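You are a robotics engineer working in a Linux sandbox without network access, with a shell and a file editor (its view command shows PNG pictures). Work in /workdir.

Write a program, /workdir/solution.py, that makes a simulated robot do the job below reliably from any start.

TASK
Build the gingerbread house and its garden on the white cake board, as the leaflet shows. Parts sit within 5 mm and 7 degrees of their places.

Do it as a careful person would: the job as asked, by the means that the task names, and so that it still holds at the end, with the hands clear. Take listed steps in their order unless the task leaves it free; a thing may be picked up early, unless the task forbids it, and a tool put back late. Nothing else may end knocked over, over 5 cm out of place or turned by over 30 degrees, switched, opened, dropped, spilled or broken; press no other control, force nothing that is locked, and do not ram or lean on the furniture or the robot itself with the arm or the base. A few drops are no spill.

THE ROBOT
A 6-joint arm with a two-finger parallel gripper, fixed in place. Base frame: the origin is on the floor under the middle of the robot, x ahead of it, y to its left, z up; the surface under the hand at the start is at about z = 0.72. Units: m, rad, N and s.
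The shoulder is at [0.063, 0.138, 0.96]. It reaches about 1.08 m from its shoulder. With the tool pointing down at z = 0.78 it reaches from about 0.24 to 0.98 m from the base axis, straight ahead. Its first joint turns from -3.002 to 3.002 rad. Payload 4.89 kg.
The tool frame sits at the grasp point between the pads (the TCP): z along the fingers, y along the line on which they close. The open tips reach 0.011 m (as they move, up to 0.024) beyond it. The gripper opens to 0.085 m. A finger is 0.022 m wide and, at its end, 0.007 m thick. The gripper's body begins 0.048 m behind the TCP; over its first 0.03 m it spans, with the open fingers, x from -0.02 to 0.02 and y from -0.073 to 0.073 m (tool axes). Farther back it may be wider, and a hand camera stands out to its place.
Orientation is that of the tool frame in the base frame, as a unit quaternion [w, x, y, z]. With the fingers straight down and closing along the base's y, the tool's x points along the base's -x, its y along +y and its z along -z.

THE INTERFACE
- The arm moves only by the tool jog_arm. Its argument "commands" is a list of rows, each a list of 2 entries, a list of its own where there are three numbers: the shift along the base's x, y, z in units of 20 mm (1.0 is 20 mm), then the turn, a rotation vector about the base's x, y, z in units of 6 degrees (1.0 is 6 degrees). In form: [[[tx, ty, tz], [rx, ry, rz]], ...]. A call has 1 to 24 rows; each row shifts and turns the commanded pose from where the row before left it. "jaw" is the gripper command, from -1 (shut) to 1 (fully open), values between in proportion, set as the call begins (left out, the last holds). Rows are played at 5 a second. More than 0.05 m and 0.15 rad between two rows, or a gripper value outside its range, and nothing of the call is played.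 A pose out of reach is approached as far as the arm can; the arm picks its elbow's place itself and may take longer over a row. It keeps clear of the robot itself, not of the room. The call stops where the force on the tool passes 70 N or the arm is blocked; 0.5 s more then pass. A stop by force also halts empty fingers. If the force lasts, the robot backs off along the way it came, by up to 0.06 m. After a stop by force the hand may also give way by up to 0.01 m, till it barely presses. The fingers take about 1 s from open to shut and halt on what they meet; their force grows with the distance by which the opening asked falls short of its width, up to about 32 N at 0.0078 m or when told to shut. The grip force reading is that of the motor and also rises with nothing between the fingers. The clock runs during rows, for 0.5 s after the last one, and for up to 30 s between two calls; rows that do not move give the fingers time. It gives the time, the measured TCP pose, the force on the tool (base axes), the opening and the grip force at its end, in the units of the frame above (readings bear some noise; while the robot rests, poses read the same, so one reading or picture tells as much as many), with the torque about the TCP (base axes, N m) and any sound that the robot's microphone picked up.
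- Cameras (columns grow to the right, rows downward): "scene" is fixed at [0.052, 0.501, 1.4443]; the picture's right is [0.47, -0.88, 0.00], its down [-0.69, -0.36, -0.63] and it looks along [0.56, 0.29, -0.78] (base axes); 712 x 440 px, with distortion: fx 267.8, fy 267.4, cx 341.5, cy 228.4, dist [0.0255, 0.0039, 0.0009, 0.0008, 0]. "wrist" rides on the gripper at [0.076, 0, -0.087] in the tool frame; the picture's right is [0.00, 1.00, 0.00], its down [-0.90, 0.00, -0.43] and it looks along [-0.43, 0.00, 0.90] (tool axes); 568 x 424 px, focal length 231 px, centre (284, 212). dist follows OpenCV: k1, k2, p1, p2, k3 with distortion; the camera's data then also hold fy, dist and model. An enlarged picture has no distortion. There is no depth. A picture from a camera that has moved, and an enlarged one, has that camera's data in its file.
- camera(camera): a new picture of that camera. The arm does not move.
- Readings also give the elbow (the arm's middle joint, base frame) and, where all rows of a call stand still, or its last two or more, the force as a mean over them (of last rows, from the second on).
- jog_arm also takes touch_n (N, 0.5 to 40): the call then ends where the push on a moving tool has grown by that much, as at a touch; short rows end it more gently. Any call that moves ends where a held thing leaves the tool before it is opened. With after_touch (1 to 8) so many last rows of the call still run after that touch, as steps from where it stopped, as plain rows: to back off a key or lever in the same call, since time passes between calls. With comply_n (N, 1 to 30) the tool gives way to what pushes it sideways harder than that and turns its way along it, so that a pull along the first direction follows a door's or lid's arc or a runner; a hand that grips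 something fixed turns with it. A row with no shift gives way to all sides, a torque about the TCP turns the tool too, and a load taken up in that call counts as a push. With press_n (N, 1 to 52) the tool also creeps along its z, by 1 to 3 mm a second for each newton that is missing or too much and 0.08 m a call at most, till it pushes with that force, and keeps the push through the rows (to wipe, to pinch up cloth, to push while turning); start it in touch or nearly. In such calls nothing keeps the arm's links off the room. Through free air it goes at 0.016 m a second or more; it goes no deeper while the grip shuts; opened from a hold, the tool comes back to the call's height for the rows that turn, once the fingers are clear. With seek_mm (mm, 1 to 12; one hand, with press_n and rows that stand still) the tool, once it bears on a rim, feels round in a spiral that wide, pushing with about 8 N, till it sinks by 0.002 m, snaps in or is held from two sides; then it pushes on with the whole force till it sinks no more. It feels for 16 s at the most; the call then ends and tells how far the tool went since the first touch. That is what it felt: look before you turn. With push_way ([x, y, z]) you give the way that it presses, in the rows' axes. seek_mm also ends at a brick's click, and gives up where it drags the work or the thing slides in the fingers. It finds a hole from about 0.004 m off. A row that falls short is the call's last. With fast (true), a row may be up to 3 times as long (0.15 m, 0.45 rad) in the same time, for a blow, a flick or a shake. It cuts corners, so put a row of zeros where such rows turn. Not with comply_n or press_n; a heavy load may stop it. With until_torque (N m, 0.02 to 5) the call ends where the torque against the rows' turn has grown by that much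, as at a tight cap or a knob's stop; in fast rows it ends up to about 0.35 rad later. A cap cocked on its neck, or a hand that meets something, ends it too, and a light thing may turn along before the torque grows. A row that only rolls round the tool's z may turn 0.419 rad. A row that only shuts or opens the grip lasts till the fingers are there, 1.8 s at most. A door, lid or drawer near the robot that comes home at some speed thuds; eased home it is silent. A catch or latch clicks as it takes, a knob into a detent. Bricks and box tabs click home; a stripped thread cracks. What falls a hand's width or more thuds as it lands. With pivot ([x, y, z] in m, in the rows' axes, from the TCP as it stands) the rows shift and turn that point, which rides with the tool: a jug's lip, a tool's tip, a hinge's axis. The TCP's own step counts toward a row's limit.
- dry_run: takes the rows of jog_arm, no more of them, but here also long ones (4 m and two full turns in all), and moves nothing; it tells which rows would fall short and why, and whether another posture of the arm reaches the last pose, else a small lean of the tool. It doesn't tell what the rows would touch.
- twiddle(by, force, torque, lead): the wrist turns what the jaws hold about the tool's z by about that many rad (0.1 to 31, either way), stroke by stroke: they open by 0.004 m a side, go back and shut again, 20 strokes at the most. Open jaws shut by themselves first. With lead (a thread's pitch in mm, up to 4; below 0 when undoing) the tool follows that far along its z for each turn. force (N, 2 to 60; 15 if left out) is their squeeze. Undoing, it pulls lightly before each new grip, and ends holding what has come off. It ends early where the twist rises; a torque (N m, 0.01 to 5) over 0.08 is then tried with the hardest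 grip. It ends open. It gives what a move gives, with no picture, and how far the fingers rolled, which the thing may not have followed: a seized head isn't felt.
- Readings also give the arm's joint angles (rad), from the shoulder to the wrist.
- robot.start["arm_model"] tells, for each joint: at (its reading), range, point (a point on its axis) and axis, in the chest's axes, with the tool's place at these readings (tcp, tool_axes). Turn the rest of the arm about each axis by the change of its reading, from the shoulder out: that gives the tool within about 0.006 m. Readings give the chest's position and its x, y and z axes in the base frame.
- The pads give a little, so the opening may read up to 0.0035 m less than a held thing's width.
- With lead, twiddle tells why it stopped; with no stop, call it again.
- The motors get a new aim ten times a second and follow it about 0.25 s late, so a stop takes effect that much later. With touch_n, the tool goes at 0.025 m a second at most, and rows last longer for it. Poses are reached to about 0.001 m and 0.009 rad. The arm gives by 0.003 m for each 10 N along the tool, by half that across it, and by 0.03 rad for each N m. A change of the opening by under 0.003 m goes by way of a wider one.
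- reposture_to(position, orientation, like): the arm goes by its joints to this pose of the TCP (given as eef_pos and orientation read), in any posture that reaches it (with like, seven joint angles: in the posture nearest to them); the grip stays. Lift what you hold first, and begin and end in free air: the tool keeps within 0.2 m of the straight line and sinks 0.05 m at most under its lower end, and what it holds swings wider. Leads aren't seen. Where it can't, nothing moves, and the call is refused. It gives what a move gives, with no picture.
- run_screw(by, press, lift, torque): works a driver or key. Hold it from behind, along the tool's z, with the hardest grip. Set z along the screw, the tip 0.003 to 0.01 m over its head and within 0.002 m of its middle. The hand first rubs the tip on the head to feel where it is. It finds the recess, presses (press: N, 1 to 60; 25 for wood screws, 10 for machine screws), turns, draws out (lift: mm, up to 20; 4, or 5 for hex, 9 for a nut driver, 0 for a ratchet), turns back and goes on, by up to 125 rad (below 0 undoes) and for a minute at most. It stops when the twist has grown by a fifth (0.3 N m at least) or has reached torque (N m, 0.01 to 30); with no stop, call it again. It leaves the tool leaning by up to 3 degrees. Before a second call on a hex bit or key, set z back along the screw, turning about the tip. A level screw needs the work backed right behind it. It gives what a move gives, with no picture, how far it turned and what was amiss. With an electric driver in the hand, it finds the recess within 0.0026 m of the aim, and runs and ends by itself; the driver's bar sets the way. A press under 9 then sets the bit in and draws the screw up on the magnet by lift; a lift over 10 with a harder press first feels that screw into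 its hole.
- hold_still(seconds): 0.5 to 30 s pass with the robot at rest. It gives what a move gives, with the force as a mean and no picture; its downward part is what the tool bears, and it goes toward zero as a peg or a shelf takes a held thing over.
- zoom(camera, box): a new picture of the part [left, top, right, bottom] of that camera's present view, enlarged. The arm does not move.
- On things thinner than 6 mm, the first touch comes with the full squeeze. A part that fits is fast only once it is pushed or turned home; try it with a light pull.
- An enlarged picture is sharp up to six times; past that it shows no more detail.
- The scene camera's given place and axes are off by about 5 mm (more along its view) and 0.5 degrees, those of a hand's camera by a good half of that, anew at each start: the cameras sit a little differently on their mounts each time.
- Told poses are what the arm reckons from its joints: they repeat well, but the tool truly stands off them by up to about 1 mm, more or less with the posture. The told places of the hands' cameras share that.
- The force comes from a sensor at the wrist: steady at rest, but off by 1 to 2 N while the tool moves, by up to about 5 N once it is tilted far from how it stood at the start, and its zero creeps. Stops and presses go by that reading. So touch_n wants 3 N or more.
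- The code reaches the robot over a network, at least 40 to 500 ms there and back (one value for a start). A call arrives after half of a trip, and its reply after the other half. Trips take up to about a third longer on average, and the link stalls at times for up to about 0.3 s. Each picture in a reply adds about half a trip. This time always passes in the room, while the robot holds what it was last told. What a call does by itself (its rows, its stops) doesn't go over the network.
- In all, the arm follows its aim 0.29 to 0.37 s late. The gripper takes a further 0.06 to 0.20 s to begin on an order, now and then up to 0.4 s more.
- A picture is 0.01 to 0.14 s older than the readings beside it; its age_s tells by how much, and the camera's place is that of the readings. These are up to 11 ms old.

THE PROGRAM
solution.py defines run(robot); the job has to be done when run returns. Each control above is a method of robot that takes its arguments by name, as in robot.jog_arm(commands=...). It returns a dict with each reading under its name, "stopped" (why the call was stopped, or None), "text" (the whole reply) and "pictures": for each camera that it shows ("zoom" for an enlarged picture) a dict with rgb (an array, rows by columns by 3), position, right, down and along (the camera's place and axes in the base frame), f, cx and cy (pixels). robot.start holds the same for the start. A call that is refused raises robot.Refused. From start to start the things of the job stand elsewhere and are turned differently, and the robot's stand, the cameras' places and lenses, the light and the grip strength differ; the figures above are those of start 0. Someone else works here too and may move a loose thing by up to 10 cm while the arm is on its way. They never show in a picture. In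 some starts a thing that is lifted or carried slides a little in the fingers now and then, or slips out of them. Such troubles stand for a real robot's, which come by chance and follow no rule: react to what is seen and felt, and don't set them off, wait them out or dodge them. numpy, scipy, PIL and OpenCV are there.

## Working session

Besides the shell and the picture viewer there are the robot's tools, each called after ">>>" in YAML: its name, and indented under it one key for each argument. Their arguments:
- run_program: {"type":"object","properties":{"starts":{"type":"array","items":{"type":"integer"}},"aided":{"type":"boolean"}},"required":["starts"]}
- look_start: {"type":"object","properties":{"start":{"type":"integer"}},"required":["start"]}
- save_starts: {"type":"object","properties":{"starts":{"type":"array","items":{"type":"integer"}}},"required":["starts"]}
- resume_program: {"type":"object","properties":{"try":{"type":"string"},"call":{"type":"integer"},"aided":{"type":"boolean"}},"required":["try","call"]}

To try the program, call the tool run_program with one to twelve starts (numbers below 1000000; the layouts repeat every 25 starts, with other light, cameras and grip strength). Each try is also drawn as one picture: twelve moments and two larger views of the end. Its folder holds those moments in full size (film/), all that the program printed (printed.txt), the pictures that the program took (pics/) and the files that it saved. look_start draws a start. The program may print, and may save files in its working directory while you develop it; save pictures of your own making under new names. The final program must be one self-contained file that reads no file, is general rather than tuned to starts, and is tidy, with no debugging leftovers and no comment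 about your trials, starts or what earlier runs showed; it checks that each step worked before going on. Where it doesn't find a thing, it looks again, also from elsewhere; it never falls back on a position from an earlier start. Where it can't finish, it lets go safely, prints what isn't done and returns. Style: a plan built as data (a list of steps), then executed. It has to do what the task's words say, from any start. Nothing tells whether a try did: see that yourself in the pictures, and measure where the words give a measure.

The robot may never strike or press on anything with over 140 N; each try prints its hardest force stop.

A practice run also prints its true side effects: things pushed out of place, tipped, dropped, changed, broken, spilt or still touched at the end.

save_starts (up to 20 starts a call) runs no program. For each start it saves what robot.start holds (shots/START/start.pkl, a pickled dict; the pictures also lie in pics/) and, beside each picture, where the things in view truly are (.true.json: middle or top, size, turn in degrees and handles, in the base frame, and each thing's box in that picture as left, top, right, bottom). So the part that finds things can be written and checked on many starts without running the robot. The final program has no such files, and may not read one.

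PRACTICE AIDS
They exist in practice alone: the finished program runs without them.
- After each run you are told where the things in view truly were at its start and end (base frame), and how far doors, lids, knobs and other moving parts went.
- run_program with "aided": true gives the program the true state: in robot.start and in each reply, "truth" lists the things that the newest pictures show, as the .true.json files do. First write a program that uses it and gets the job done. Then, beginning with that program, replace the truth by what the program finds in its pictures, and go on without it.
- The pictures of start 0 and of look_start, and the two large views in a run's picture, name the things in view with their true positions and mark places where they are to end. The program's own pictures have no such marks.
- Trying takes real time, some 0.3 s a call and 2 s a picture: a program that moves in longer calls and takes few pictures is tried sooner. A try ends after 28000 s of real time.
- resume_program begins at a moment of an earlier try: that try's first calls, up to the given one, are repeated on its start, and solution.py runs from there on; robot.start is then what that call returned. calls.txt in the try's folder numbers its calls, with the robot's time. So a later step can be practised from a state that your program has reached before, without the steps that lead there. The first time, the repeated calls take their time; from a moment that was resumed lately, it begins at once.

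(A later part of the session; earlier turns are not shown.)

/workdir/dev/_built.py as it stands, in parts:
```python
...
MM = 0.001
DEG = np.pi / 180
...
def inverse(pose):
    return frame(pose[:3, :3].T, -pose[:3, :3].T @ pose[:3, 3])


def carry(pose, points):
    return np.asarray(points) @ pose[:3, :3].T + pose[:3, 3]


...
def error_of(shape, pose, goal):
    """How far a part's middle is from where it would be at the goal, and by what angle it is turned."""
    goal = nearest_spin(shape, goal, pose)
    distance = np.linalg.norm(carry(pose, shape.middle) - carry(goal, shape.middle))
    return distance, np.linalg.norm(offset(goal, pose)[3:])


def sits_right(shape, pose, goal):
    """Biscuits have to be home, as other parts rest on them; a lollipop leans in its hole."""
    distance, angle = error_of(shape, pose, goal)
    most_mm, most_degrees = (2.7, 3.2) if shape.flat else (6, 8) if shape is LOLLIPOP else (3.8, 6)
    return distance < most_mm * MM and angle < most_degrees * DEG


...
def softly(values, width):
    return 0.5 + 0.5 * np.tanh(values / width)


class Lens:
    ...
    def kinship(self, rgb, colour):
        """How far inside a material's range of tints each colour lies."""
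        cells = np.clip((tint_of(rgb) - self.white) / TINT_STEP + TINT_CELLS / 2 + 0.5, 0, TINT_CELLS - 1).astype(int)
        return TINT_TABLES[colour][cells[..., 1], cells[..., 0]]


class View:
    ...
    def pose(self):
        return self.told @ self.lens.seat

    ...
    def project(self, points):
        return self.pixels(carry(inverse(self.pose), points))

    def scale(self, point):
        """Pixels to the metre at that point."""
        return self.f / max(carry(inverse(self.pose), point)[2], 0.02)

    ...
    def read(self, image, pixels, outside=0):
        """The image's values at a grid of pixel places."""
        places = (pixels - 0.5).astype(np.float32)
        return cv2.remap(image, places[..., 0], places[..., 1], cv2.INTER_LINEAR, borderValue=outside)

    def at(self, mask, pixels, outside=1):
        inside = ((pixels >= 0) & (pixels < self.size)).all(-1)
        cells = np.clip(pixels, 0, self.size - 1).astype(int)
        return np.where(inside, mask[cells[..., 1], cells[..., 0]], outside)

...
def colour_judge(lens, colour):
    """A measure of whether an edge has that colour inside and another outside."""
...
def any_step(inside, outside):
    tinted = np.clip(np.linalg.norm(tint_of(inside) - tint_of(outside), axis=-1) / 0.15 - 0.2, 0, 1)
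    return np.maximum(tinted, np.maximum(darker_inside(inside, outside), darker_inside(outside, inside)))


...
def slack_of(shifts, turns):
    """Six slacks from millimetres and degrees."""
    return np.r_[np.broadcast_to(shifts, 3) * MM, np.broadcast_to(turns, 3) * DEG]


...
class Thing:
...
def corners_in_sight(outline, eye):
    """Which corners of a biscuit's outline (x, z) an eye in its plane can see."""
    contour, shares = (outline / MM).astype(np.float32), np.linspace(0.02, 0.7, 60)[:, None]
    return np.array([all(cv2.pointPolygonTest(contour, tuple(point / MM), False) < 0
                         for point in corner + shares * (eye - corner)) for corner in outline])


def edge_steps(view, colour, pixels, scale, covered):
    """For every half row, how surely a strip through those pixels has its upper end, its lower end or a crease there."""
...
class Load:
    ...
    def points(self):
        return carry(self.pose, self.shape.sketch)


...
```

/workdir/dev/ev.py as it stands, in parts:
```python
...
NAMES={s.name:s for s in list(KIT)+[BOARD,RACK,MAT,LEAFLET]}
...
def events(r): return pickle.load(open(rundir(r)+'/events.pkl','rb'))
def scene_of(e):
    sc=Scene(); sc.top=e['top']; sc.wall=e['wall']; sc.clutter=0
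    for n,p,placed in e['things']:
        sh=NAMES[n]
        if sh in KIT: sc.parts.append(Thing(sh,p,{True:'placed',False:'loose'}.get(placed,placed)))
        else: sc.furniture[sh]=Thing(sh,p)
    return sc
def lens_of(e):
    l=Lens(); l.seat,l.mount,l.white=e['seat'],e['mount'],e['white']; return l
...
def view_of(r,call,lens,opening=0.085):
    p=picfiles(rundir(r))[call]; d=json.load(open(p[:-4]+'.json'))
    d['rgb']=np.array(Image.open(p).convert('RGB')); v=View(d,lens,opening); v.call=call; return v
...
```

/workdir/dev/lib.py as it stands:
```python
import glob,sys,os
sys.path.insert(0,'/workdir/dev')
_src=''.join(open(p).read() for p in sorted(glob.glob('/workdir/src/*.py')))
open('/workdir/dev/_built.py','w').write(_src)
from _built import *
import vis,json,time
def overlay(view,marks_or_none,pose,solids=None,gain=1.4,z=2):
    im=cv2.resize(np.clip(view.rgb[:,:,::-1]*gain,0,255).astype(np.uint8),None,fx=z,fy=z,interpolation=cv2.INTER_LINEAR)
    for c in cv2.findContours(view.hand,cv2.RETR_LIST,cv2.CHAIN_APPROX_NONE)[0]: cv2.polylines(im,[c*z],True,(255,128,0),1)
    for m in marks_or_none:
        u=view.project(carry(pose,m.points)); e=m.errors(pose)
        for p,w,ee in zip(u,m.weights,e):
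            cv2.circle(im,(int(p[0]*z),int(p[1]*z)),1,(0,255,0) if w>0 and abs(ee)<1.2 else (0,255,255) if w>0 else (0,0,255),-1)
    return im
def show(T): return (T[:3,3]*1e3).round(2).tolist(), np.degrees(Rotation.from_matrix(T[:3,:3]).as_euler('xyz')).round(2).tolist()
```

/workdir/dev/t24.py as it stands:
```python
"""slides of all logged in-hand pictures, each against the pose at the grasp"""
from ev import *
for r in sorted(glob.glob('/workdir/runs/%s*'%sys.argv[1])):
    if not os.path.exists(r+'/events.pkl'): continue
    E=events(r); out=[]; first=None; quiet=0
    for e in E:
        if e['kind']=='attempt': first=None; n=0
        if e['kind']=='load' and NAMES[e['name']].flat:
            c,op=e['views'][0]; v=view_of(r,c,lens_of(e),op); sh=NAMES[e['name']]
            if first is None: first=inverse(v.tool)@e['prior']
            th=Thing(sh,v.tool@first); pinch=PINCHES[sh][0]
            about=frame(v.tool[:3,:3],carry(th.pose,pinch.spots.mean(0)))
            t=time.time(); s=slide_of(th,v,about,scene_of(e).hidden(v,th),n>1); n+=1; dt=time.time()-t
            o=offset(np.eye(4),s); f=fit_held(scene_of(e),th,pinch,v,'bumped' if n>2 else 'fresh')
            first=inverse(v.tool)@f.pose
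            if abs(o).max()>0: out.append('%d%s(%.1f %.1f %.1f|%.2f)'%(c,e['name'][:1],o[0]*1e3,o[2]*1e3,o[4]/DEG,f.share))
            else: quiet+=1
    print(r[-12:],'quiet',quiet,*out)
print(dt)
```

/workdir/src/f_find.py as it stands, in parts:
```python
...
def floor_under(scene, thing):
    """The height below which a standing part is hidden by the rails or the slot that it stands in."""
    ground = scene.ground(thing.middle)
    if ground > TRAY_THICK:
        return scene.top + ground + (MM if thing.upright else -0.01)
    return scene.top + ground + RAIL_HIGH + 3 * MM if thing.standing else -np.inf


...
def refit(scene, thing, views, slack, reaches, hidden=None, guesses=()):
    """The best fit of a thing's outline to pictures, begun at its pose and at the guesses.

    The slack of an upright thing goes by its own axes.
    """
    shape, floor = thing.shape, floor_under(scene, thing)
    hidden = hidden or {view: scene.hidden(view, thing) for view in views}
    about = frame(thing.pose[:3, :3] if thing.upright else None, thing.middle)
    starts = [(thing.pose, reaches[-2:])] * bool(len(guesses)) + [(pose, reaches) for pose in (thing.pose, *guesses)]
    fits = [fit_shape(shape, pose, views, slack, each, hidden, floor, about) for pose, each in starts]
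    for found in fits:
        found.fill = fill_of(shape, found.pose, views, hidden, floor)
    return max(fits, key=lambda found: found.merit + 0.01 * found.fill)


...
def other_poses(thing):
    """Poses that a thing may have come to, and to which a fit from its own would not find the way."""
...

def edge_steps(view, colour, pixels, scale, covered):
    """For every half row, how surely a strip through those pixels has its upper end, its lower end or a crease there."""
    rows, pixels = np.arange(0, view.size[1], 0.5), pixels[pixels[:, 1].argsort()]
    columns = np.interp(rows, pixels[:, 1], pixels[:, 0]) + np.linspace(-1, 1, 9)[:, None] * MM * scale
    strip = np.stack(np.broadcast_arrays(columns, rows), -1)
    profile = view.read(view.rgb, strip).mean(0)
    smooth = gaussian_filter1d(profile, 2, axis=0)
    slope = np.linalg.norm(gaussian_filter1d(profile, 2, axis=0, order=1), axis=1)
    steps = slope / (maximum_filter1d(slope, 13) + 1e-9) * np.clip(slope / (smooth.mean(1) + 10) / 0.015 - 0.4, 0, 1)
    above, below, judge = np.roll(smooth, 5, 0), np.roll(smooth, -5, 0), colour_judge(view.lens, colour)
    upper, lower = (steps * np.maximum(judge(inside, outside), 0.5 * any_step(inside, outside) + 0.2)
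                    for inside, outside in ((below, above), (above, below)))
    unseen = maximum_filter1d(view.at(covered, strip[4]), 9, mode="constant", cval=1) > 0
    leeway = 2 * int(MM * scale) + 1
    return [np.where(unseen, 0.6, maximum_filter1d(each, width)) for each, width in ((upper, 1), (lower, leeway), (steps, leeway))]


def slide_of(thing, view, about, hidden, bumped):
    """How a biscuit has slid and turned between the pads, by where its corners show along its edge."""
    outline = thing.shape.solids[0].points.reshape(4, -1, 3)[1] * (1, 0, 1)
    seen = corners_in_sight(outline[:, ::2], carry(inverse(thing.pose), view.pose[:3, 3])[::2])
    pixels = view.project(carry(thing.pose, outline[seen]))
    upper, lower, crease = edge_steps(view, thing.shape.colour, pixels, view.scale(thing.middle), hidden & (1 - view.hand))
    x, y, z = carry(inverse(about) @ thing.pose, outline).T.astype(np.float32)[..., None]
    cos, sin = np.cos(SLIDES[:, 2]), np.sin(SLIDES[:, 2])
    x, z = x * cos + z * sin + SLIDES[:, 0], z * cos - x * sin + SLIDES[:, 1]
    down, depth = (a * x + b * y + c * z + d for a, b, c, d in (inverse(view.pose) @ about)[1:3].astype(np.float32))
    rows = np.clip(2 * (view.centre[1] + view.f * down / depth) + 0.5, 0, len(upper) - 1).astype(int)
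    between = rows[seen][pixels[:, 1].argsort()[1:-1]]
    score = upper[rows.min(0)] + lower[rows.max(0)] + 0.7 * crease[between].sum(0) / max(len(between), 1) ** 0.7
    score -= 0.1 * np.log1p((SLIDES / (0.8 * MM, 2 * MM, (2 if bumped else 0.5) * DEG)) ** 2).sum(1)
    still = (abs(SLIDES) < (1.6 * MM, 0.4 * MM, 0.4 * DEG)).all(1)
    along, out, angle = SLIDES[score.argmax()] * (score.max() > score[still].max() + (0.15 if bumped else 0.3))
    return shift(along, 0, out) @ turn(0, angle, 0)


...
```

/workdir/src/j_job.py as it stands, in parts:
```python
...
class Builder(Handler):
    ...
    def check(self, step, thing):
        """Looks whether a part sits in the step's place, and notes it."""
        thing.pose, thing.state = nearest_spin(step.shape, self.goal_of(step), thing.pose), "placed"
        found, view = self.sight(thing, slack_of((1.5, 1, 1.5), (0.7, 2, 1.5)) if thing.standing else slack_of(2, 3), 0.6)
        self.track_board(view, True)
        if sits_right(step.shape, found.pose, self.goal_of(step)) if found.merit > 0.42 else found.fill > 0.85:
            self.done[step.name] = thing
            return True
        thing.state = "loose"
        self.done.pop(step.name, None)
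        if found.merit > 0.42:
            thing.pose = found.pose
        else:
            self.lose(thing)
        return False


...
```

View /workdir/pics/m.png

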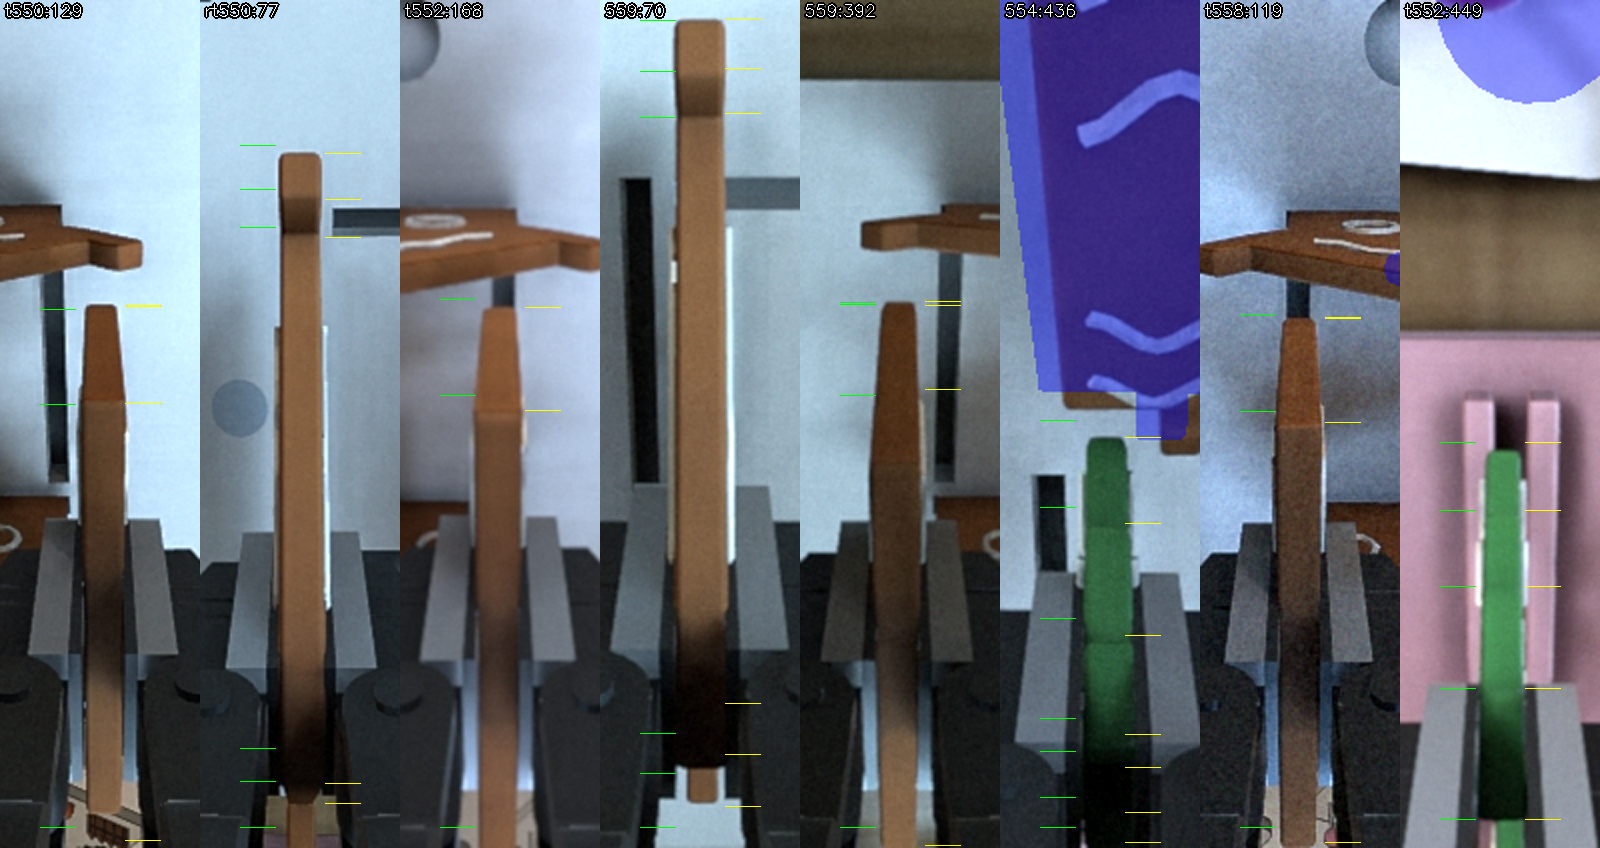

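```bash
cd /workdir; python3 - <<'EOF'
def sub(p,a,b,n=1):
    s=open('/workdir/src/'+p).read(); assert s.count(a)>=1,(p,a); open('/workdir/src/'+p,'w').write(s.replace(a,b) if n==0 else s.replace(a,b,n))
sub('f_find.py','''    unseen = maximum_filter1d(view.at(covered, strip[4]), 9, mode="constant", cval=1) > 0
    leeway = 2 * int(MM * scale) + 1
    return [np.where(unseen, 0.6, maximum_filter1d(each, width)) for each, width in ((upper, 1), (lower, leeway), (steps, leeway))]
''','''    unseen, leeway = maximum_filter1d(view.at(covered, strip[4]), 9) > 0, 2 * int(MM * scale) + 1
    border = abs(rows - rows.mean()) > rows.mean() - 4
    return [np.select([border, unseen], [0.25, 0.6], maximum_filter1d(each, width))
            for each, width in ((upper, 1), (lower, leeway), (steps, leeway))]
''')
# nominal preferred
sub('f_find.py','''    return max(fits, key=lambda found: found.merit + 0.01 * found.fill)
''','''    bonuses = [favour * (pose is thing.pose) for pose, _ in starts]
    return max(zip(fits, bonuses), key=lambda pair: pair[0].merit + 0.01 * pair[0].fill + pair[1])[0]
''')
sub('f_find.py','''    shape, floor = thing.shape, floor_under(scene, thing)
    hidden = hidden or''','''    shape, floor, favour = thing.shape, floor_under(scene, thing), 0.1 * thing.standing
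    hidden = hidden or''')
sub('j_job.py','slack_of((1.5, 1, 1.5), (0.7, 2, 1.5)) if thing.standing','slack_of((1, 0.8, 1), (0.7, 1.5, 0.7)) if thing.standing')
EOF
cd dev; python3 t24.py 026; cat > t26.py <<'EOF'
"""re-run the logged checks with the present code"""
from ev import *
for r in sorted(glob.glob('/workdir/runs/%s*'%sys.argv[1])):
    if not os.path.exists(r+'/events.pkl'): continue
    E=events(r); out=[]
    for e in E:
        if e['kind']=='refit':
            sc=scene_of(e); th=next((t for t in sc.parts if np.allclose(t.pose,e['prior'])),None)
            if th is None or th.state!='placed' or not th.standing or e['reaches']!=(5,3,1.5,0.6): continue
            c,op=e['views'][0]; v=view_of(r,c,lens_of(e),op)
            f=refit(sc,th,[v],slack_of((1, 0.8, 1), (0.7, 1.5, 0.7)),e['reaches'],guesses=other_poses(th))
            d,a=error_of(th.shape,f.pose,th.pose)
            out.append('%d%s %.2f %.1f/%.1f%s'%(c,e['name'][0],f.merit,d*1e3,a/DEG,'' if sits_right(th.shape,f.pose,th.pose) else ' XX'))
    print(r[-12:],' | '.join(out))
EOF
python3 t26.py 02
```

```text
026_start550 quiet 10 129w(1.8 -3.6 0.0|0.94) 131w(-0.3 1.2 0.0|0.89) 140w(-0.3 4.8 9.0|0.95) 149w(0.3 3.0 3.3|0.91) 157w(-0.3 1.2 1.5|0.92) 164w(-0.3 1.5 0.3|0.93)
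026_start553 quiet 10 93w(-0.0 6.6 0.3|0.87) 112w(-0.3 4.2 0.6|0.89) 129w(-0.0 -0.3 0.6|0.87)
026_start554 quiet 12 436t(-3.0 1.2 -0.6|0.61)
026_start559 quiet 19 70g(-0.9 0.9 9.0|0.98) 208w(0.6 2.1 0.0|0.94) 235w(-0.3 0.6 1.2|0.92)
0.02460193634033203
023_start550 64g 0.93 0.6/0.2 | 88g 0.93 0.1/0.1 | 141w 0.87 1.0/0.3 | 164w 0.84 0.8/0.2
023_start551 71g 0.95 0.1/0.1 | 94g 0.95 0.3/0.1 | 117w 0.88 0.9/0.4 | 140w 0.89 0.7/0.2
023_start552 133g 0.89 0.8/0.2 | 156g 0.94 0.7/0.2 | 180w 0.81 1.0/0.4 | 204w 0.83 0.4/0.2 | 403t 0.71 0.4/0.2 | 426t 0.66 0.4/0.1
023_start553 67g 0.92 1.0/0.1 | 90g 0.93 0.7/0.1 | 113w 0.89 0.9/0.5 | 136w 0.86 1.1/0.3 | 343t 0.80 0.5/0.3 | 366t 0.81 0.5/0.1
023_start554 88g 0.96 0.5/0.1 | 112g 0.14 0.1/0.0 | 114g 0.38 10.4/8.0 XX | 137w 0.89 1.1/0.3 | 160w 0.82 0.7/0.2
023_start558 59g 0.91 1.3/0.0 | 83g 0.95 0.8/0.3 | 107w 0.83 0.8/0.3 | 139w 0.14 4.6/5.8 XX | 141w 0.56 9.7/11.7 XX
023_start559 60g 0.95 0.9/0.1 | 84g 0.17 0.1/0.2 | 86g 0.35 5.3/5.2 XX | 88g 0.33 10.1/8.2 XX | 111w 0.83 1.0/0.2 | 135w 0.88 1.0/0.2
023_start562 88g 0.95 0.9/0.3 | 110g 0.92 0.5/0.2 | 133w 0.88 1.0/0.3 | 157w 0.91 0.8/0.2 | 334t 0.68 0.4/0.2 | 356t 0.76 0.8/0.2
026_start550 63g 0.93 0.3/0.2 | 89g 0.94 0.7/0.2 | 117w 0.87 0.8/0.3
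026_start553 56g 0.95 0.8/0.1 | 81g 0.94 0.5/0.1 | 193w 0.86 1.0/0.4
026_start554 65g 0.95 1.0/0.1 | 90g 0.93 0.8/0.1 | 117w 0.86 1.3/0.4 | 143w 0.85 0.3/0.1 | 389t 0.78 0.6/0.1 | 422t 0.80 1.0/0.3
026_start559 141g 0.94 0.7/0.2 | 168g 0.95 0.5/0.1 | 194w 0.82 0.9/0.2 | 405w 0.34 5.1/6.3 XX | 407w 0.34 9.4/11.5 XX | 409w 0.60 9.6/10.2 XX
```

```bash
cd /workdir/dev; cat > t27.py <<'EOF'
from ev import *
r,c=sys.argv[1].split(':'); c=int(c); E=events(r)
e=next(e for e in E if e['kind']=='load' and e['views'][0][0]==c)
v=view_of(r,c,lens_of(e),e['views'][0][1]); sh=NAMES[e['name']]; pose=e['prior']; th=Thing(sh,pose)
ring=sh.solids[0].points.reshape(4,-1,3)[1]*(1,0,1); ring=ring[corners_in_sight(ring[:,::2],carry(inverse(pose),v.pose[:3,3])[::2])]
px=v.project(carry(pose,ring)); print(px.round(1),v.scale(th.middle))
u,l,k=edge_steps(v,sh.colour,px,v.scale(th.middle),scene_of(e).hidden(v,th)&(1-v.hand))
for row in range(396,424): print(row,l[2*row].round(2),k[2*row].round(2),v.rgb[row,int(px[px[:,1].argmax(),0])])
EOF
python3 t27.py 026_start550:129
```

```text
[[308.8 413.9]
 [307.1 202.4]
 [307.1 154.6]
 [307.2 155. ]] 2713.8103512998136
396 0.0 0.0 [71. 53. 37.]
397 0.0 0.0 [71. 54. 38.]
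398 0.0 0.0 [72. 54. 39.]
399 0.0 0.0 [73. 53. 38.]
400 0.0 0.0 [73. 54. 39.]
401 0.0 0.0 [72. 54. 39.]
402 0.0 0.0 [73. 56. 40.]
403 0.01 0.02 [73. 55. 40.]
404 0.22 0.31 [72. 53. 38.]
405 0.23 0.33 [73. 55. 42.]
406 0.23 0.33 [79. 65. 53.]
407 0.47 0.67 [85. 75. 66.]
408 0.7 1.0 [66. 60. 53.]
409 0.7 1.0 [30. 23. 17.]
410 0.7 1.0 [25. 16. 10.]
411 0.52 0.75 [27. 17. 12.]
412 0.2 0.28 [28. 18. 13.]
413 0.29 0.42 [27. 18. 14.]
414 0.5 0.72 [18. 11.  8.]
415 0.5 0.72 [16. 10.  7.]
416 0.16 0.35 [22. 15. 12.]
417 0.15 0.16 [23. 16. 11.]
418 0.34 0.34 [21. 12.  7.]
419 0.76 0.76 [23. 12.  8.]
420 0.25 0.25 [26. 17. 12.]
421 0.25 0.25 [51. 45. 39.]
422 0.25 0.25 [72. 68. 61.]
423 0.25 0.25 [25. 22. 16.]
```

```bash
cd /workdir; cat > dev/sub.py <<'EOF'
def sub(p,a,b,n=1):
    s=open('/workdir/src/'+p).read(); assert s.count(a)>=1,(p,a); open('/workdir/src/'+p,'w').write(s.replace(a,b) if n==0 else s.replace(a,b,n))
def between(p,a,b,new):
    s=open('/workdir/src/'+p).read(); i=s.index(a); j=s.index(b,i) if b else len(s); open('/workdir/src/'+p,'w').write(s[:i]+new+s[j:])
EOF
cd dev; python3 - <<'EOF'
from sub import *
between('f_find.py','def edge_steps(','def slide_of(','''def edge_steps(view, colour, pixels, scale, covered):
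    """For every half row of a strip through those pixels: how surely the colour begins there, how surely it ends,
    how surely there is a crease, and how much of another colour the strip has had up to there."""
    rows, pixels = np.arange(0, view.size[1], 0.5), pixels[pixels[:, 1].argsort()]
    columns = np.interp(rows, pixels[:, 1], pixels[:, 0]) + np.linspace(-1, 1, 9)[:, None] * MM * scale
    strip = np.stack(np.broadcast_arrays(columns, rows), -1)
    profile = view.read(view.rgb, strip).mean(0)
    smooth = gaussian_filter1d(profile, 1.6, axis=0)
    slope, light = np.linalg.norm(gaussian_filter1d(profile, 1.6, axis=0, order=1), axis=1), smooth.mean(1)
    steps = slope / (maximum_filter1d(slope, 7) + 1e-9) * np.clip(slope / (light + 10) / 0.015 - 0.4, 0, 1)
    above, below, judge = np.roll(smooth, 4, 0), np.roll(smooth, -4, 0), colour_judge(view.lens, colour)
    begins, ends = (steps * np.maximum(judge(inside, outside), 0.5 * any_step(inside, outside) + 0.2)
                    for inside, outside in ((below, above), (above, below)))
    unseen, leeway = maximum_filter1d(view.at(covered, strip[4]), 9) > 0, 2 * int(MM * scale) + 1
    border = abs(rows - rows.mean()) > rows.mean() - 4
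    foreign = softly(-view.lens.kinship(smooth, colour) - 0.03, 0.03) * (light > 0.5 * np.median(light)) * ~unseen
    return [np.select([border, unseen], [0.25, 0.6], maximum_filter1d(each, width))
            for each, width in ((begins, 1), (ends, leeway), (steps, leeway))] + [np.cumsum(foreign * (foreign > 0.5))]


''')
sub('f_find.py','''    upper, lower, crease = edge_steps(view, thing.shape.colour, pixels, view.scale(thing.middle), hidden & (1 - view.hand))
''','''    begins, ends, crease, foreign = edge_steps(view, thing.shape.colour, pixels, view.scale(thing.middle),
                                               hidden & (1 - view.hand))
''')
between('f_find.py','    rows = np.clip(2 * (view.centre','    score -= 0.1','''    rows = np.clip(2 * (view.centre[1] + view.f * down / depth) + 0.5, 4, len(ends) - 5).astype(int)
    top, bottom, between = rows.min(0), rows.max(0), rows[seen][pixels[:, 1].argsort()[1:-1]]
    score = begins[top] + ends[bottom] + 0.7 * crease[between].sum(0) / max(len(between), 1) ** 0.7
    score -= 0.3 * np.log1p(foreign[bottom - 4] - foreign[top + 4])
''')
EOF
python3 t24.py 02
```

```text
023_start550 quiet 7 77g(-1.5 6.9 0.0|0.76)
023_start551 quiet 7 84g(1.2 -1.5 0.0|0.90)
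023_start552 quiet 32 122g(-0.6 3.0 0.0|0.99) 168w(-0.0 -4.8 0.0|1.00) 192w(-1.2 1.8 0.9|0.98) 441t(-0.0 1.8 0.3|1.00) 446t(-0.6 -0.6 1.8|0.84) 524t(0.6 3.3 0.0|1.00) 556t(-0.0 1.2 -0.6|0.92)
023_start553 quiet 16 386t(-0.0 -1.8 0.6|1.00) 397t(-0.3 -0.9 1.5|1.00) 402t(-0.3 -2.7 3.6|0.96) 406t(-0.0 6.3 -2.4|0.84)
023_start554 quiet 7 104g(-2.1 2.1 0.0|0.75)
023_start558 quiet 8 75g(-0.0 1.5 -0.3|0.98) 127w(2.1 -1.8 3.0|0.89)
023_start559 quiet 8
023_start562 quiet 26 349t(-0.3 1.5 -0.6|0.87) 377t(0.3 -0.3 -1.8|0.95) 381t(-0.3 -3.3 1.5|0.85) 437t(-0.0 -0.6 0.9|0.89) 511t(-0.0 0.9 -0.6|0.96)
026_start550 quiet 10 131w(-0.6 2.1 0.3|0.88) 140w(0.6 0.6 9.0|0.91) 149w(-2.7 -0.0 12.0|0.94) 157w(-0.0 0.3 1.8|0.91) 164w(-0.6 -0.3 3.0|0.97) 170w(-0.6 -2.1 5.4|0.96)
026_start553 quiet 10 71g(-0.0 2.1 0.0|0.78) 93w(0.3 6.6 0.0|0.87) 112w(-0.3 4.2 0.6|0.84)
026_start554 quiet 11 404t(-0.3 -0.9 -5.4|0.84) 436t(-3.0 1.2 -0.3|0.60)
026_start559 quiet 19 70g(-0.6 1.2 3.9|0.98) 206w(0.6 2.4 0.0|0.98) 253w(-0.0 -0.3 0.6|0.97)
0.025920867919921875
```

```bash
cd /workdir/dev; python3 t23.py 026_start553:71 554:404 023_start550:77 023_start554:104 023_start558:75 023_start562:349 026_start550:129 023_start552:441
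```

```text
026_start553:71 [-0.   2.1] 0.0
554:404 [-0.3 -0.9] -5.4
023_start550:77 [-1.5  6.9] 0.0
023_start554:104 [0. 0.] 0.0
023_start558:75 [-0.   1.8] 0.0
023_start562:349 [-1.2  2.7] -0.6
026_start550:129 [0. 0.] 0.0
023_start552:441 [0. 0.] 0.0
```

View /workdir/pics/m.png

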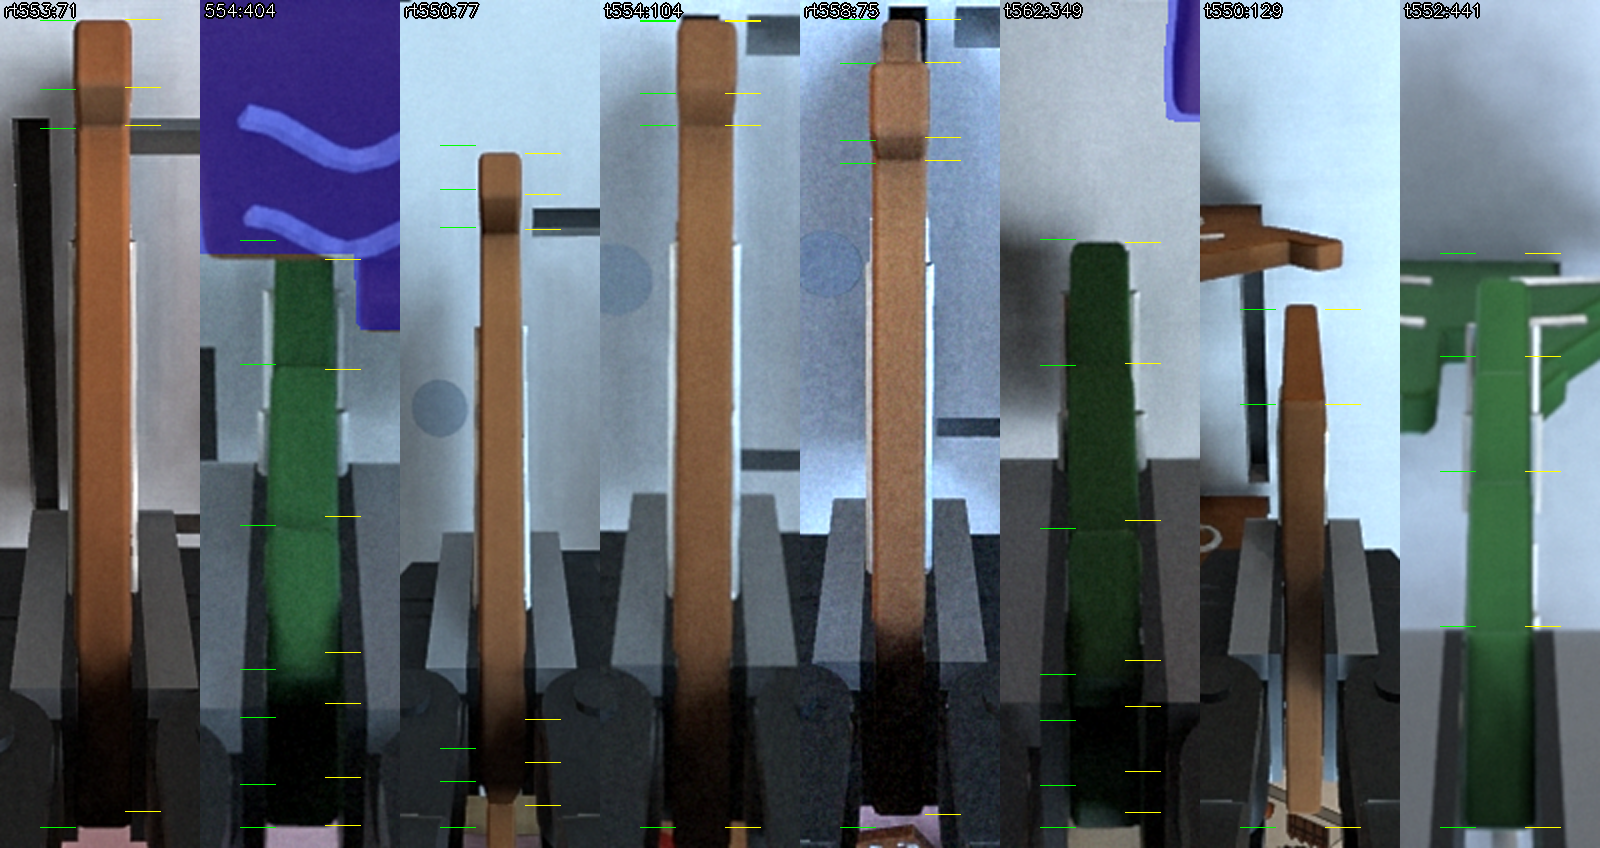

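```bash
cd /workdir/dev; python3 - <<'EOF'
from sub import *
sub('f_find.py','''    unseen, leeway = maximum_filter1d(view.at(covered, strip[4]), 9) > 0, 2 * int(MM * scale) + 1
''','''    leeway = 2 * int(MM * scale) + 1
    unseen = maximum_filter1d(view.at(covered, strip[4]), 3 * leeway) > 0
''')
sub('f_find.py','''    foreign = softly(-view.lens.kinship(smooth, colour) - 0.03, 0.03) * (light > 0.5 * np.median(light)) * ~unseen
''','''    bright = light > np.percentile(light[(rows > pixels[0, 1]) & (rows < pixels[-1, 1]) | border], 65)
    foreign = (view.lens.kinship(smooth, colour) < -0.03) & bright & ~unseen
''')
sub('f_find.py','[np.cumsum(foreign * (foreign > 0.5))]','[np.cumsum(foreign)]')
EOF
python3 t24.py 02
```

```text
023_start550 quiet 7 77g(-1.5 6.9 0.0|0.76)
023_start551 quiet 7 84g(1.2 -1.5 0.0|0.90)
023_start552 quiet 34 122g(-0.6 3.0 0.0|0.99) 168w(-0.0 -4.8 0.0|1.00) 192w(-1.2 1.8 0.9|0.98) 524t(0.6 3.3 0.0|1.00) 556t(-0.0 1.2 -0.6|0.92)
023_start553 quiet 16 386t(-0.0 -1.8 0.6|1.00) 397t(-0.3 -0.9 1.5|1.00) 402t(-0.3 -2.7 3.6|0.96) 406t(-0.0 6.3 -2.4|0.84)
023_start554 quiet 7 104g(-2.1 2.1 0.0|0.75)
023_start558 quiet 8 75g(-0.0 1.5 -0.3|0.98) 127w(2.1 -1.8 3.0|0.89)
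023_start559 quiet 8
023_start562 quiet 26 349t(-0.3 1.5 -0.6|0.87) 377t(0.3 -0.3 -1.8|0.95) 381t(-0.3 -3.3 1.5|0.85) 437t(-0.0 -0.6 0.9|0.89) 511t(-0.0 0.9 -0.6|0.96)
026_start550 quiet 10 131w(-0.6 2.1 0.3|0.88) 140w(0.6 0.6 9.0|0.91) 149w(-2.7 -0.0 12.0|0.94) 157w(-0.0 0.3 1.8|0.91) 164w(-0.6 -0.3 3.0|0.97) 170w(-0.6 -2.1 5.4|0.96)
026_start553 quiet 10 71g(-0.0 2.1 0.0|0.78) 93w(0.3 6.6 0.0|0.87) 112w(-0.3 4.2 0.6|0.84)
026_start554 quiet 12 436t(-3.0 1.2 -0.3|0.60)
026_start559 quiet 19 70g(-0.6 1.2 3.9|0.98) 206w(0.6 2.4 0.0|0.98) 253w(-0.0 -0.3 0.6|0.97)
0.028497695922851562
```

```bash
cd /workdir/dev; sed -i 's/u,l,k=edge_steps/u,l,k,fo=edge_steps/; s/for row in range(396,424): print(row,l\[2\*row\].round(2),k\[2\*row\].round(2),/for row in range(int(sys.argv[2]),int(sys.argv[3])): print(row,u[2*row].round(2),l[2*row].round(2),k[2*row].round(2),fo[2*row],/' t27.py; python3 t27.py 026_start553:71 402 418;  python3 t27.py 023_start550:77 396 424
```

```text
[[315.1 413.9]
 [314.2  64.4]
 [314.4  44.8]
 [314.3  10.4]] 3319.6607381554013
402 0.38 0.65 1.0 23 [5. 3. 1.]
403 0.1 0.97 0.97 23 [8. 5. 4.]
404 0.56 0.97 1.0 23 [6. 4. 4.]
405 0.61 0.97 1.0 23 [6. 3. 4.]
406 0.05 0.97 1.0 23 [4. 2. 2.]
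407 0.74 0.37 0.97 23 [3. 1. 0.]
408 0.06 0.51 0.97 23 [3. 1. 0.]
409 0.19 0.51 0.93 23 [3. 1. 0.]
410 0.07 0.51 0.68 23 [4. 1. 0.]
411 0.01 0.51 0.68 23 [4. 0. 0.]
412 0.13 0.63 0.9 23 [2. 0. 0.]
413 0.46 0.7 1.0 23 [30. 18. 18.]
414 0.7 0.7 1.0 23 [94. 74. 74.]
415 0.44 0.7 1.0 24 [121.  95.  97.]
416 0.1 0.62 0.89 26 [117.  89.  94.]
417 0.01 0.24 0.35 28 [116.  88.  92.]
[[286.4 413.7]
 [286.3 390.8]
 [286.  374.5]
 [284.4 113.7]
 [284.3  94.9]
 [284.1  73. ]] 2665.72673510209
396 0.7 0.7 1.0 155 [22. 14.  9.]
397 0.67 0.7 1.0 155 [23. 15. 10.]
398 0.58 0.67 0.96 155 [25. 17. 11.]
399 0.37 0.58 0.83 155 [27. 19. 12.]
400 0.09 0.37 0.52 155 [27. 18. 11.]
401 0.32 0.7 1.0 155 [29. 21. 12.]
402 0.7 0.7 1.0 155 [42. 31. 21.]
403 0.54 0.7 1.0 155 [47. 35. 25.]
404 0.19 0.54 0.76 155 [48. 35. 24.]
405 0.0 0.19 0.36 155 [47. 33. 22.]
406 0.13 0.17 0.54 155 [49. 37. 25.]
407 0.12 0.17 0.54 155 [51. 38. 26.]
408 0.12 0.17 0.54 155 [51. 38. 25.]
409 0.17 0.17 0.54 155 [53. 38. 26.]
410 0.08 0.17 0.54 155 [53. 39. 25.]
411 0.01 0.08 0.29 155 [53. 38. 25.]
412 0.0 0.01 0.07 155 [54. 38. 25.]
413 0.02 0.01 0.07 155 [56. 40. 27.]
414 0.0 0.02 0.08 155 [56. 40. 27.]
415 0.02 0.02 0.08 155 [56. 40. 27.]
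416 0.0 0.02 0.08 155 [56. 39. 25.]
417 0.0 0.0 0.0 155 [57. 41. 26.]
418 0.0 0.0 0.0 155 [57. 40. 26.]
419 0.0 0.07 0.29 155 [58. 42. 28.]
420 0.25 0.25 0.25 155 [58. 43. 28.]
421 0.25 0.25 0.25 155 [58. 41. 27.]
422 0.25 0.25 0.25 155 [57. 41. 26.]
423 0.25 0.25 0.25 155 [59. 43. 28.]
```

```bash
cd /workdir/dev; python3 - <<'EOF'
from sub import *
between('f_find.py','    steps = slope / (maximum_filter1d','def slide_of(','''    steps = slope / (maximum_filter1d(slope, 7) + 1e-9) * np.clip((slope - 0.5) / (light + 25) / 0.012, 0, 1)
    leeway, border = 2 * int(MM * scale) + 1, abs(rows - rows.mean()) > rows.mean() - 4
    unseen = maximum_filter1d(view.at(covered, strip[4]), 3 * leeway) > 0
    usual = np.percentile(light[(rows > pixels[0, 1]) & (rows < pixels[-1, 1]) | border], 65)
    kin = np.maximum(softly(view.lens.kinship(smooth, colour) + 0.02, 0.04), np.clip(2 - 4 * light / usual, 0, 1))
    begins, ends = (steps * (0.3 + 0.7 * np.roll(kin, -inward)) * (1 - 0.6 * np.roll(kin, inward)) for inward in (5, -5))
    foreign = (kin < 0.4) & (light > usual) & ~unseen
    return [np.select([border, unseen], [0.25, 0.6], maximum_filter1d(each, width))
            for each, width in ((begins, 1), (ends, leeway), (steps, leeway))] + [np.cumsum(foreign)]


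''')
EOF
python3 t24.py 02
```

```text
023_start550 quiet 7 77g(-0.6 -5.1 0.0|0.84)
023_start551 quiet 7 84g(1.2 -1.5 0.0|0.90)
023_start552 quiet 32 122g(-0.6 3.0 0.0|0.99) 168w(-0.0 -4.8 0.0|1.00) 192w(-1.2 1.8 0.9|0.98) 446t(-0.3 -0.0 1.8|0.87) 449t(-0.0 -2.4 6.3|0.78) 524t(0.6 3.3 0.0|1.00) 556t(-0.0 1.2 -0.6|0.92)
023_start553 quiet 15 386t(-0.0 -0.6 6.6|0.98) 389t(0.6 0.3 3.0|1.00) 394t(-0.0 0.6 3.0|0.89) 402t(-0.0 -0.0 3.6|0.88) 406t(-1.2 -6.0 -9.9|0.96)
023_start554 quiet 7 104g(-1.2 -3.0 0.0|0.98)
023_start558 quiet 9 127w(2.1 -1.8 3.0|0.89)
023_start559 quiet 8
023_start562 quiet 26 324t(-1.2 3.0 0.0|0.72) 349t(-0.3 1.5 -0.9|0.90) 377t(-0.6 -2.4 0.0|0.96) 442t(-0.3 -0.6 1.2|0.79) 511t(-0.3 1.2 -0.3|0.96)
026_start550 quiet 10 131w(-0.6 2.1 0.3|0.88) 140w(-0.0 -0.0 10.5|0.94) 149w(-2.1 -0.9 12.0|0.91) 157w(-0.6 -0.6 4.5|0.89) 164w(-0.0 -0.9 2.4|0.91) 170w(-0.6 -0.0 2.4|0.94)
026_start553 quiet 11 93w(0.3 6.6 0.0|0.87) 112w(-0.3 4.2 0.6|0.84)
026_start554 quiet 12 436t(-2.7 0.3 -0.3|0.61)
026_start559 quiet 20 70g(-0.6 -1.2 5.1|1.00) 206w(0.3 2.4 0.6|0.98)
0.02598428726196289
```

```bash
cd /workdir/dev; python3 t23.py 023_start562:324 023_start562:349 023_start552:122 023_start552:192 023_start562:377 023_start553:386 023_start553:389 023_start551:84; python3 t27.py 023_start562:324 398 418 | cut -c1-60
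```

```text
023_start562:324 [-1.2  3. ] 0.0
023_start562:349 [-0.3  1.5] -2.1
023_start552:122 [-0.6  3. ] 0.0
023_start552:192 [-1.2  1.8] 0.9
023_start562:377 [0. 0.] 0.0
023_start553:386 [0. 0.] 0.0
023_start553:389 [-0.3 -0.3] 4.5
023_start551:84 [ 1.2 -1.5] 0.0
[[279.6 413.9]
 [279.6 399.7]
 [279.6 377.8]
 [279.6 362.3]
 [279.3 315.3]
 [278.9 263. ]
 [278.5 222.7]] 3249.046726275304
398 0.0 0.21 0.53 334 [ 0. 10.  4.]
399 0.21 0.21 0.53 334 [ 3. 11.  7.]
400 0.0 0.21 0.53 334 [ 5. 11.  6.]
401 0.0 0.2 0.5 334 [ 5. 10.  6.]
402 0.0 0.24 0.59 334 [ 5. 11.  5.]
403 0.19 0.31 0.73 334 [11. 18. 12.]
404 0.26 0.45 0.89 334 [ 9. 17. 14.]
405 0.3 0.62 1.0 334 [13. 24. 21.]
406 0.34 0.63 1.0 334 [18. 30. 26.]
407 0.27 0.63 1.0 334 [25. 37. 33.]
408 0.18 0.63 1.0 334 [29. 41. 39.]
409 0.08 0.58 0.84 334 [30. 43. 39.]
410 0.09 0.53 0.64 334 [30. 43. 36.]
411 0.06 0.53 0.64 335 [34. 47. 42.]
412 0.13 0.53 1.0 337 [36. 48. 46.]
413 0.6 0.23 1.0 337 [19. 28. 27.]
414 0.81 0.23 1.0 337 [0. 5. 2.]
415 0.32 0.23 1.0 337 [0. 0. 0.]
416 0.0 0.09 0.63 337 [4. 2. 2.]
417 0.0 0.02 0.14 337 [3. 3. 0.]
```

View /workdir/pics/m.png

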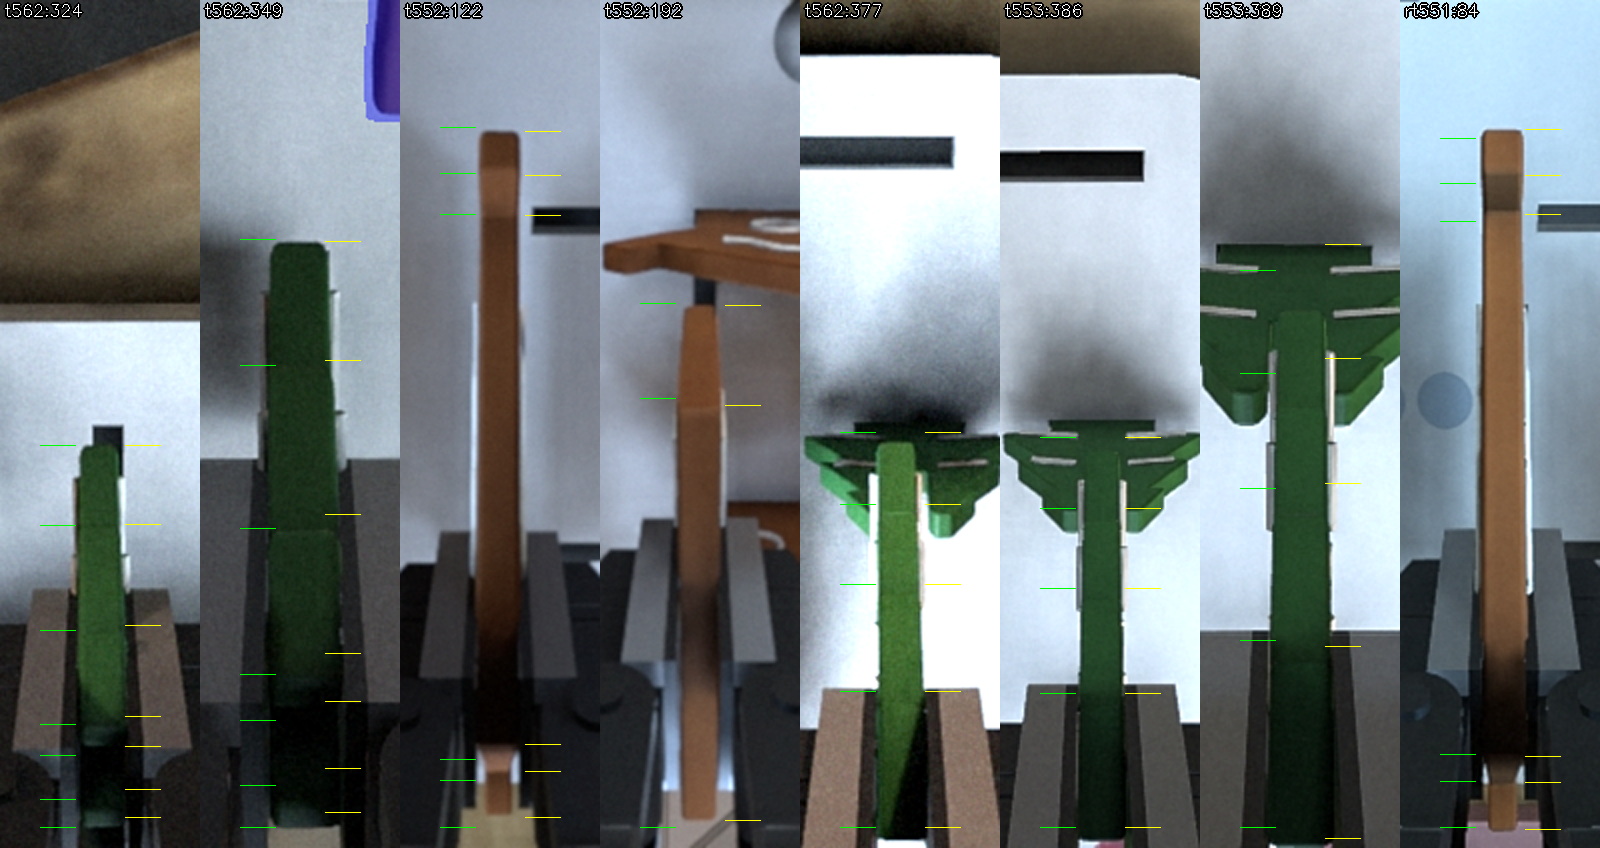

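```bash
cd /workdir/dev; python3 - <<'EOF'
from sub import *
sub('f_find.py','''view.scale(thing.middle),
                                               hidden & (1 - view.hand))''','''view.scale(thing.middle), hidden & ~view.hand)''')
sub('f_find.py','(0.15 if bumped else 0.3)','(0.3 if bumped else 0.55)')
sub('f_find.py','(light > usual)','(light > 1.15 * usual)')
EOF
python3 t24.py 02
```

```text
023_start550 quiet 8
023_start551 quiet 7 84g(1.2 -1.5 0.0|0.90)
023_start552 quiet 33 122g(-0.6 3.0 0.0|0.99) 168w(-0.0 -4.8 0.0|1.00) 192w(-1.2 1.8 0.9|0.98) 449t(-0.0 -1.8 8.1|0.78) 524t(0.3 3.6 0.0|1.00) 556t(-0.0 1.2 -0.6|0.92)
023_start553 quiet 19 406t(0.3 0.3 2.4|0.86)
023_start554 quiet 8
023_start558 quiet 9 127w(2.1 -1.8 3.0|0.89)
023_start559 quiet 8
023_start562 quiet 30 377t(-0.6 -2.4 0.0|0.96)
026_start550 quiet 12 131w(-0.6 2.1 0.3|0.88) 140w(0.6 6.0 0.3|0.73) 149w(-0.0 3.9 0.6|0.73) 164w(-0.0 3.3 0.6|0.51)
026_start553 quiet 11 93w(0.3 6.6 0.0|0.87) 112w(-0.3 4.2 0.6|0.84)
026_start554 quiet 12 436t(-2.7 0.3 -0.3|0.61)
026_start559 quiet 20 70g(-0.6 -1.2 5.1|1.00) 206w(0.3 2.4 0.6|0.98)
0.025060415267944336
```

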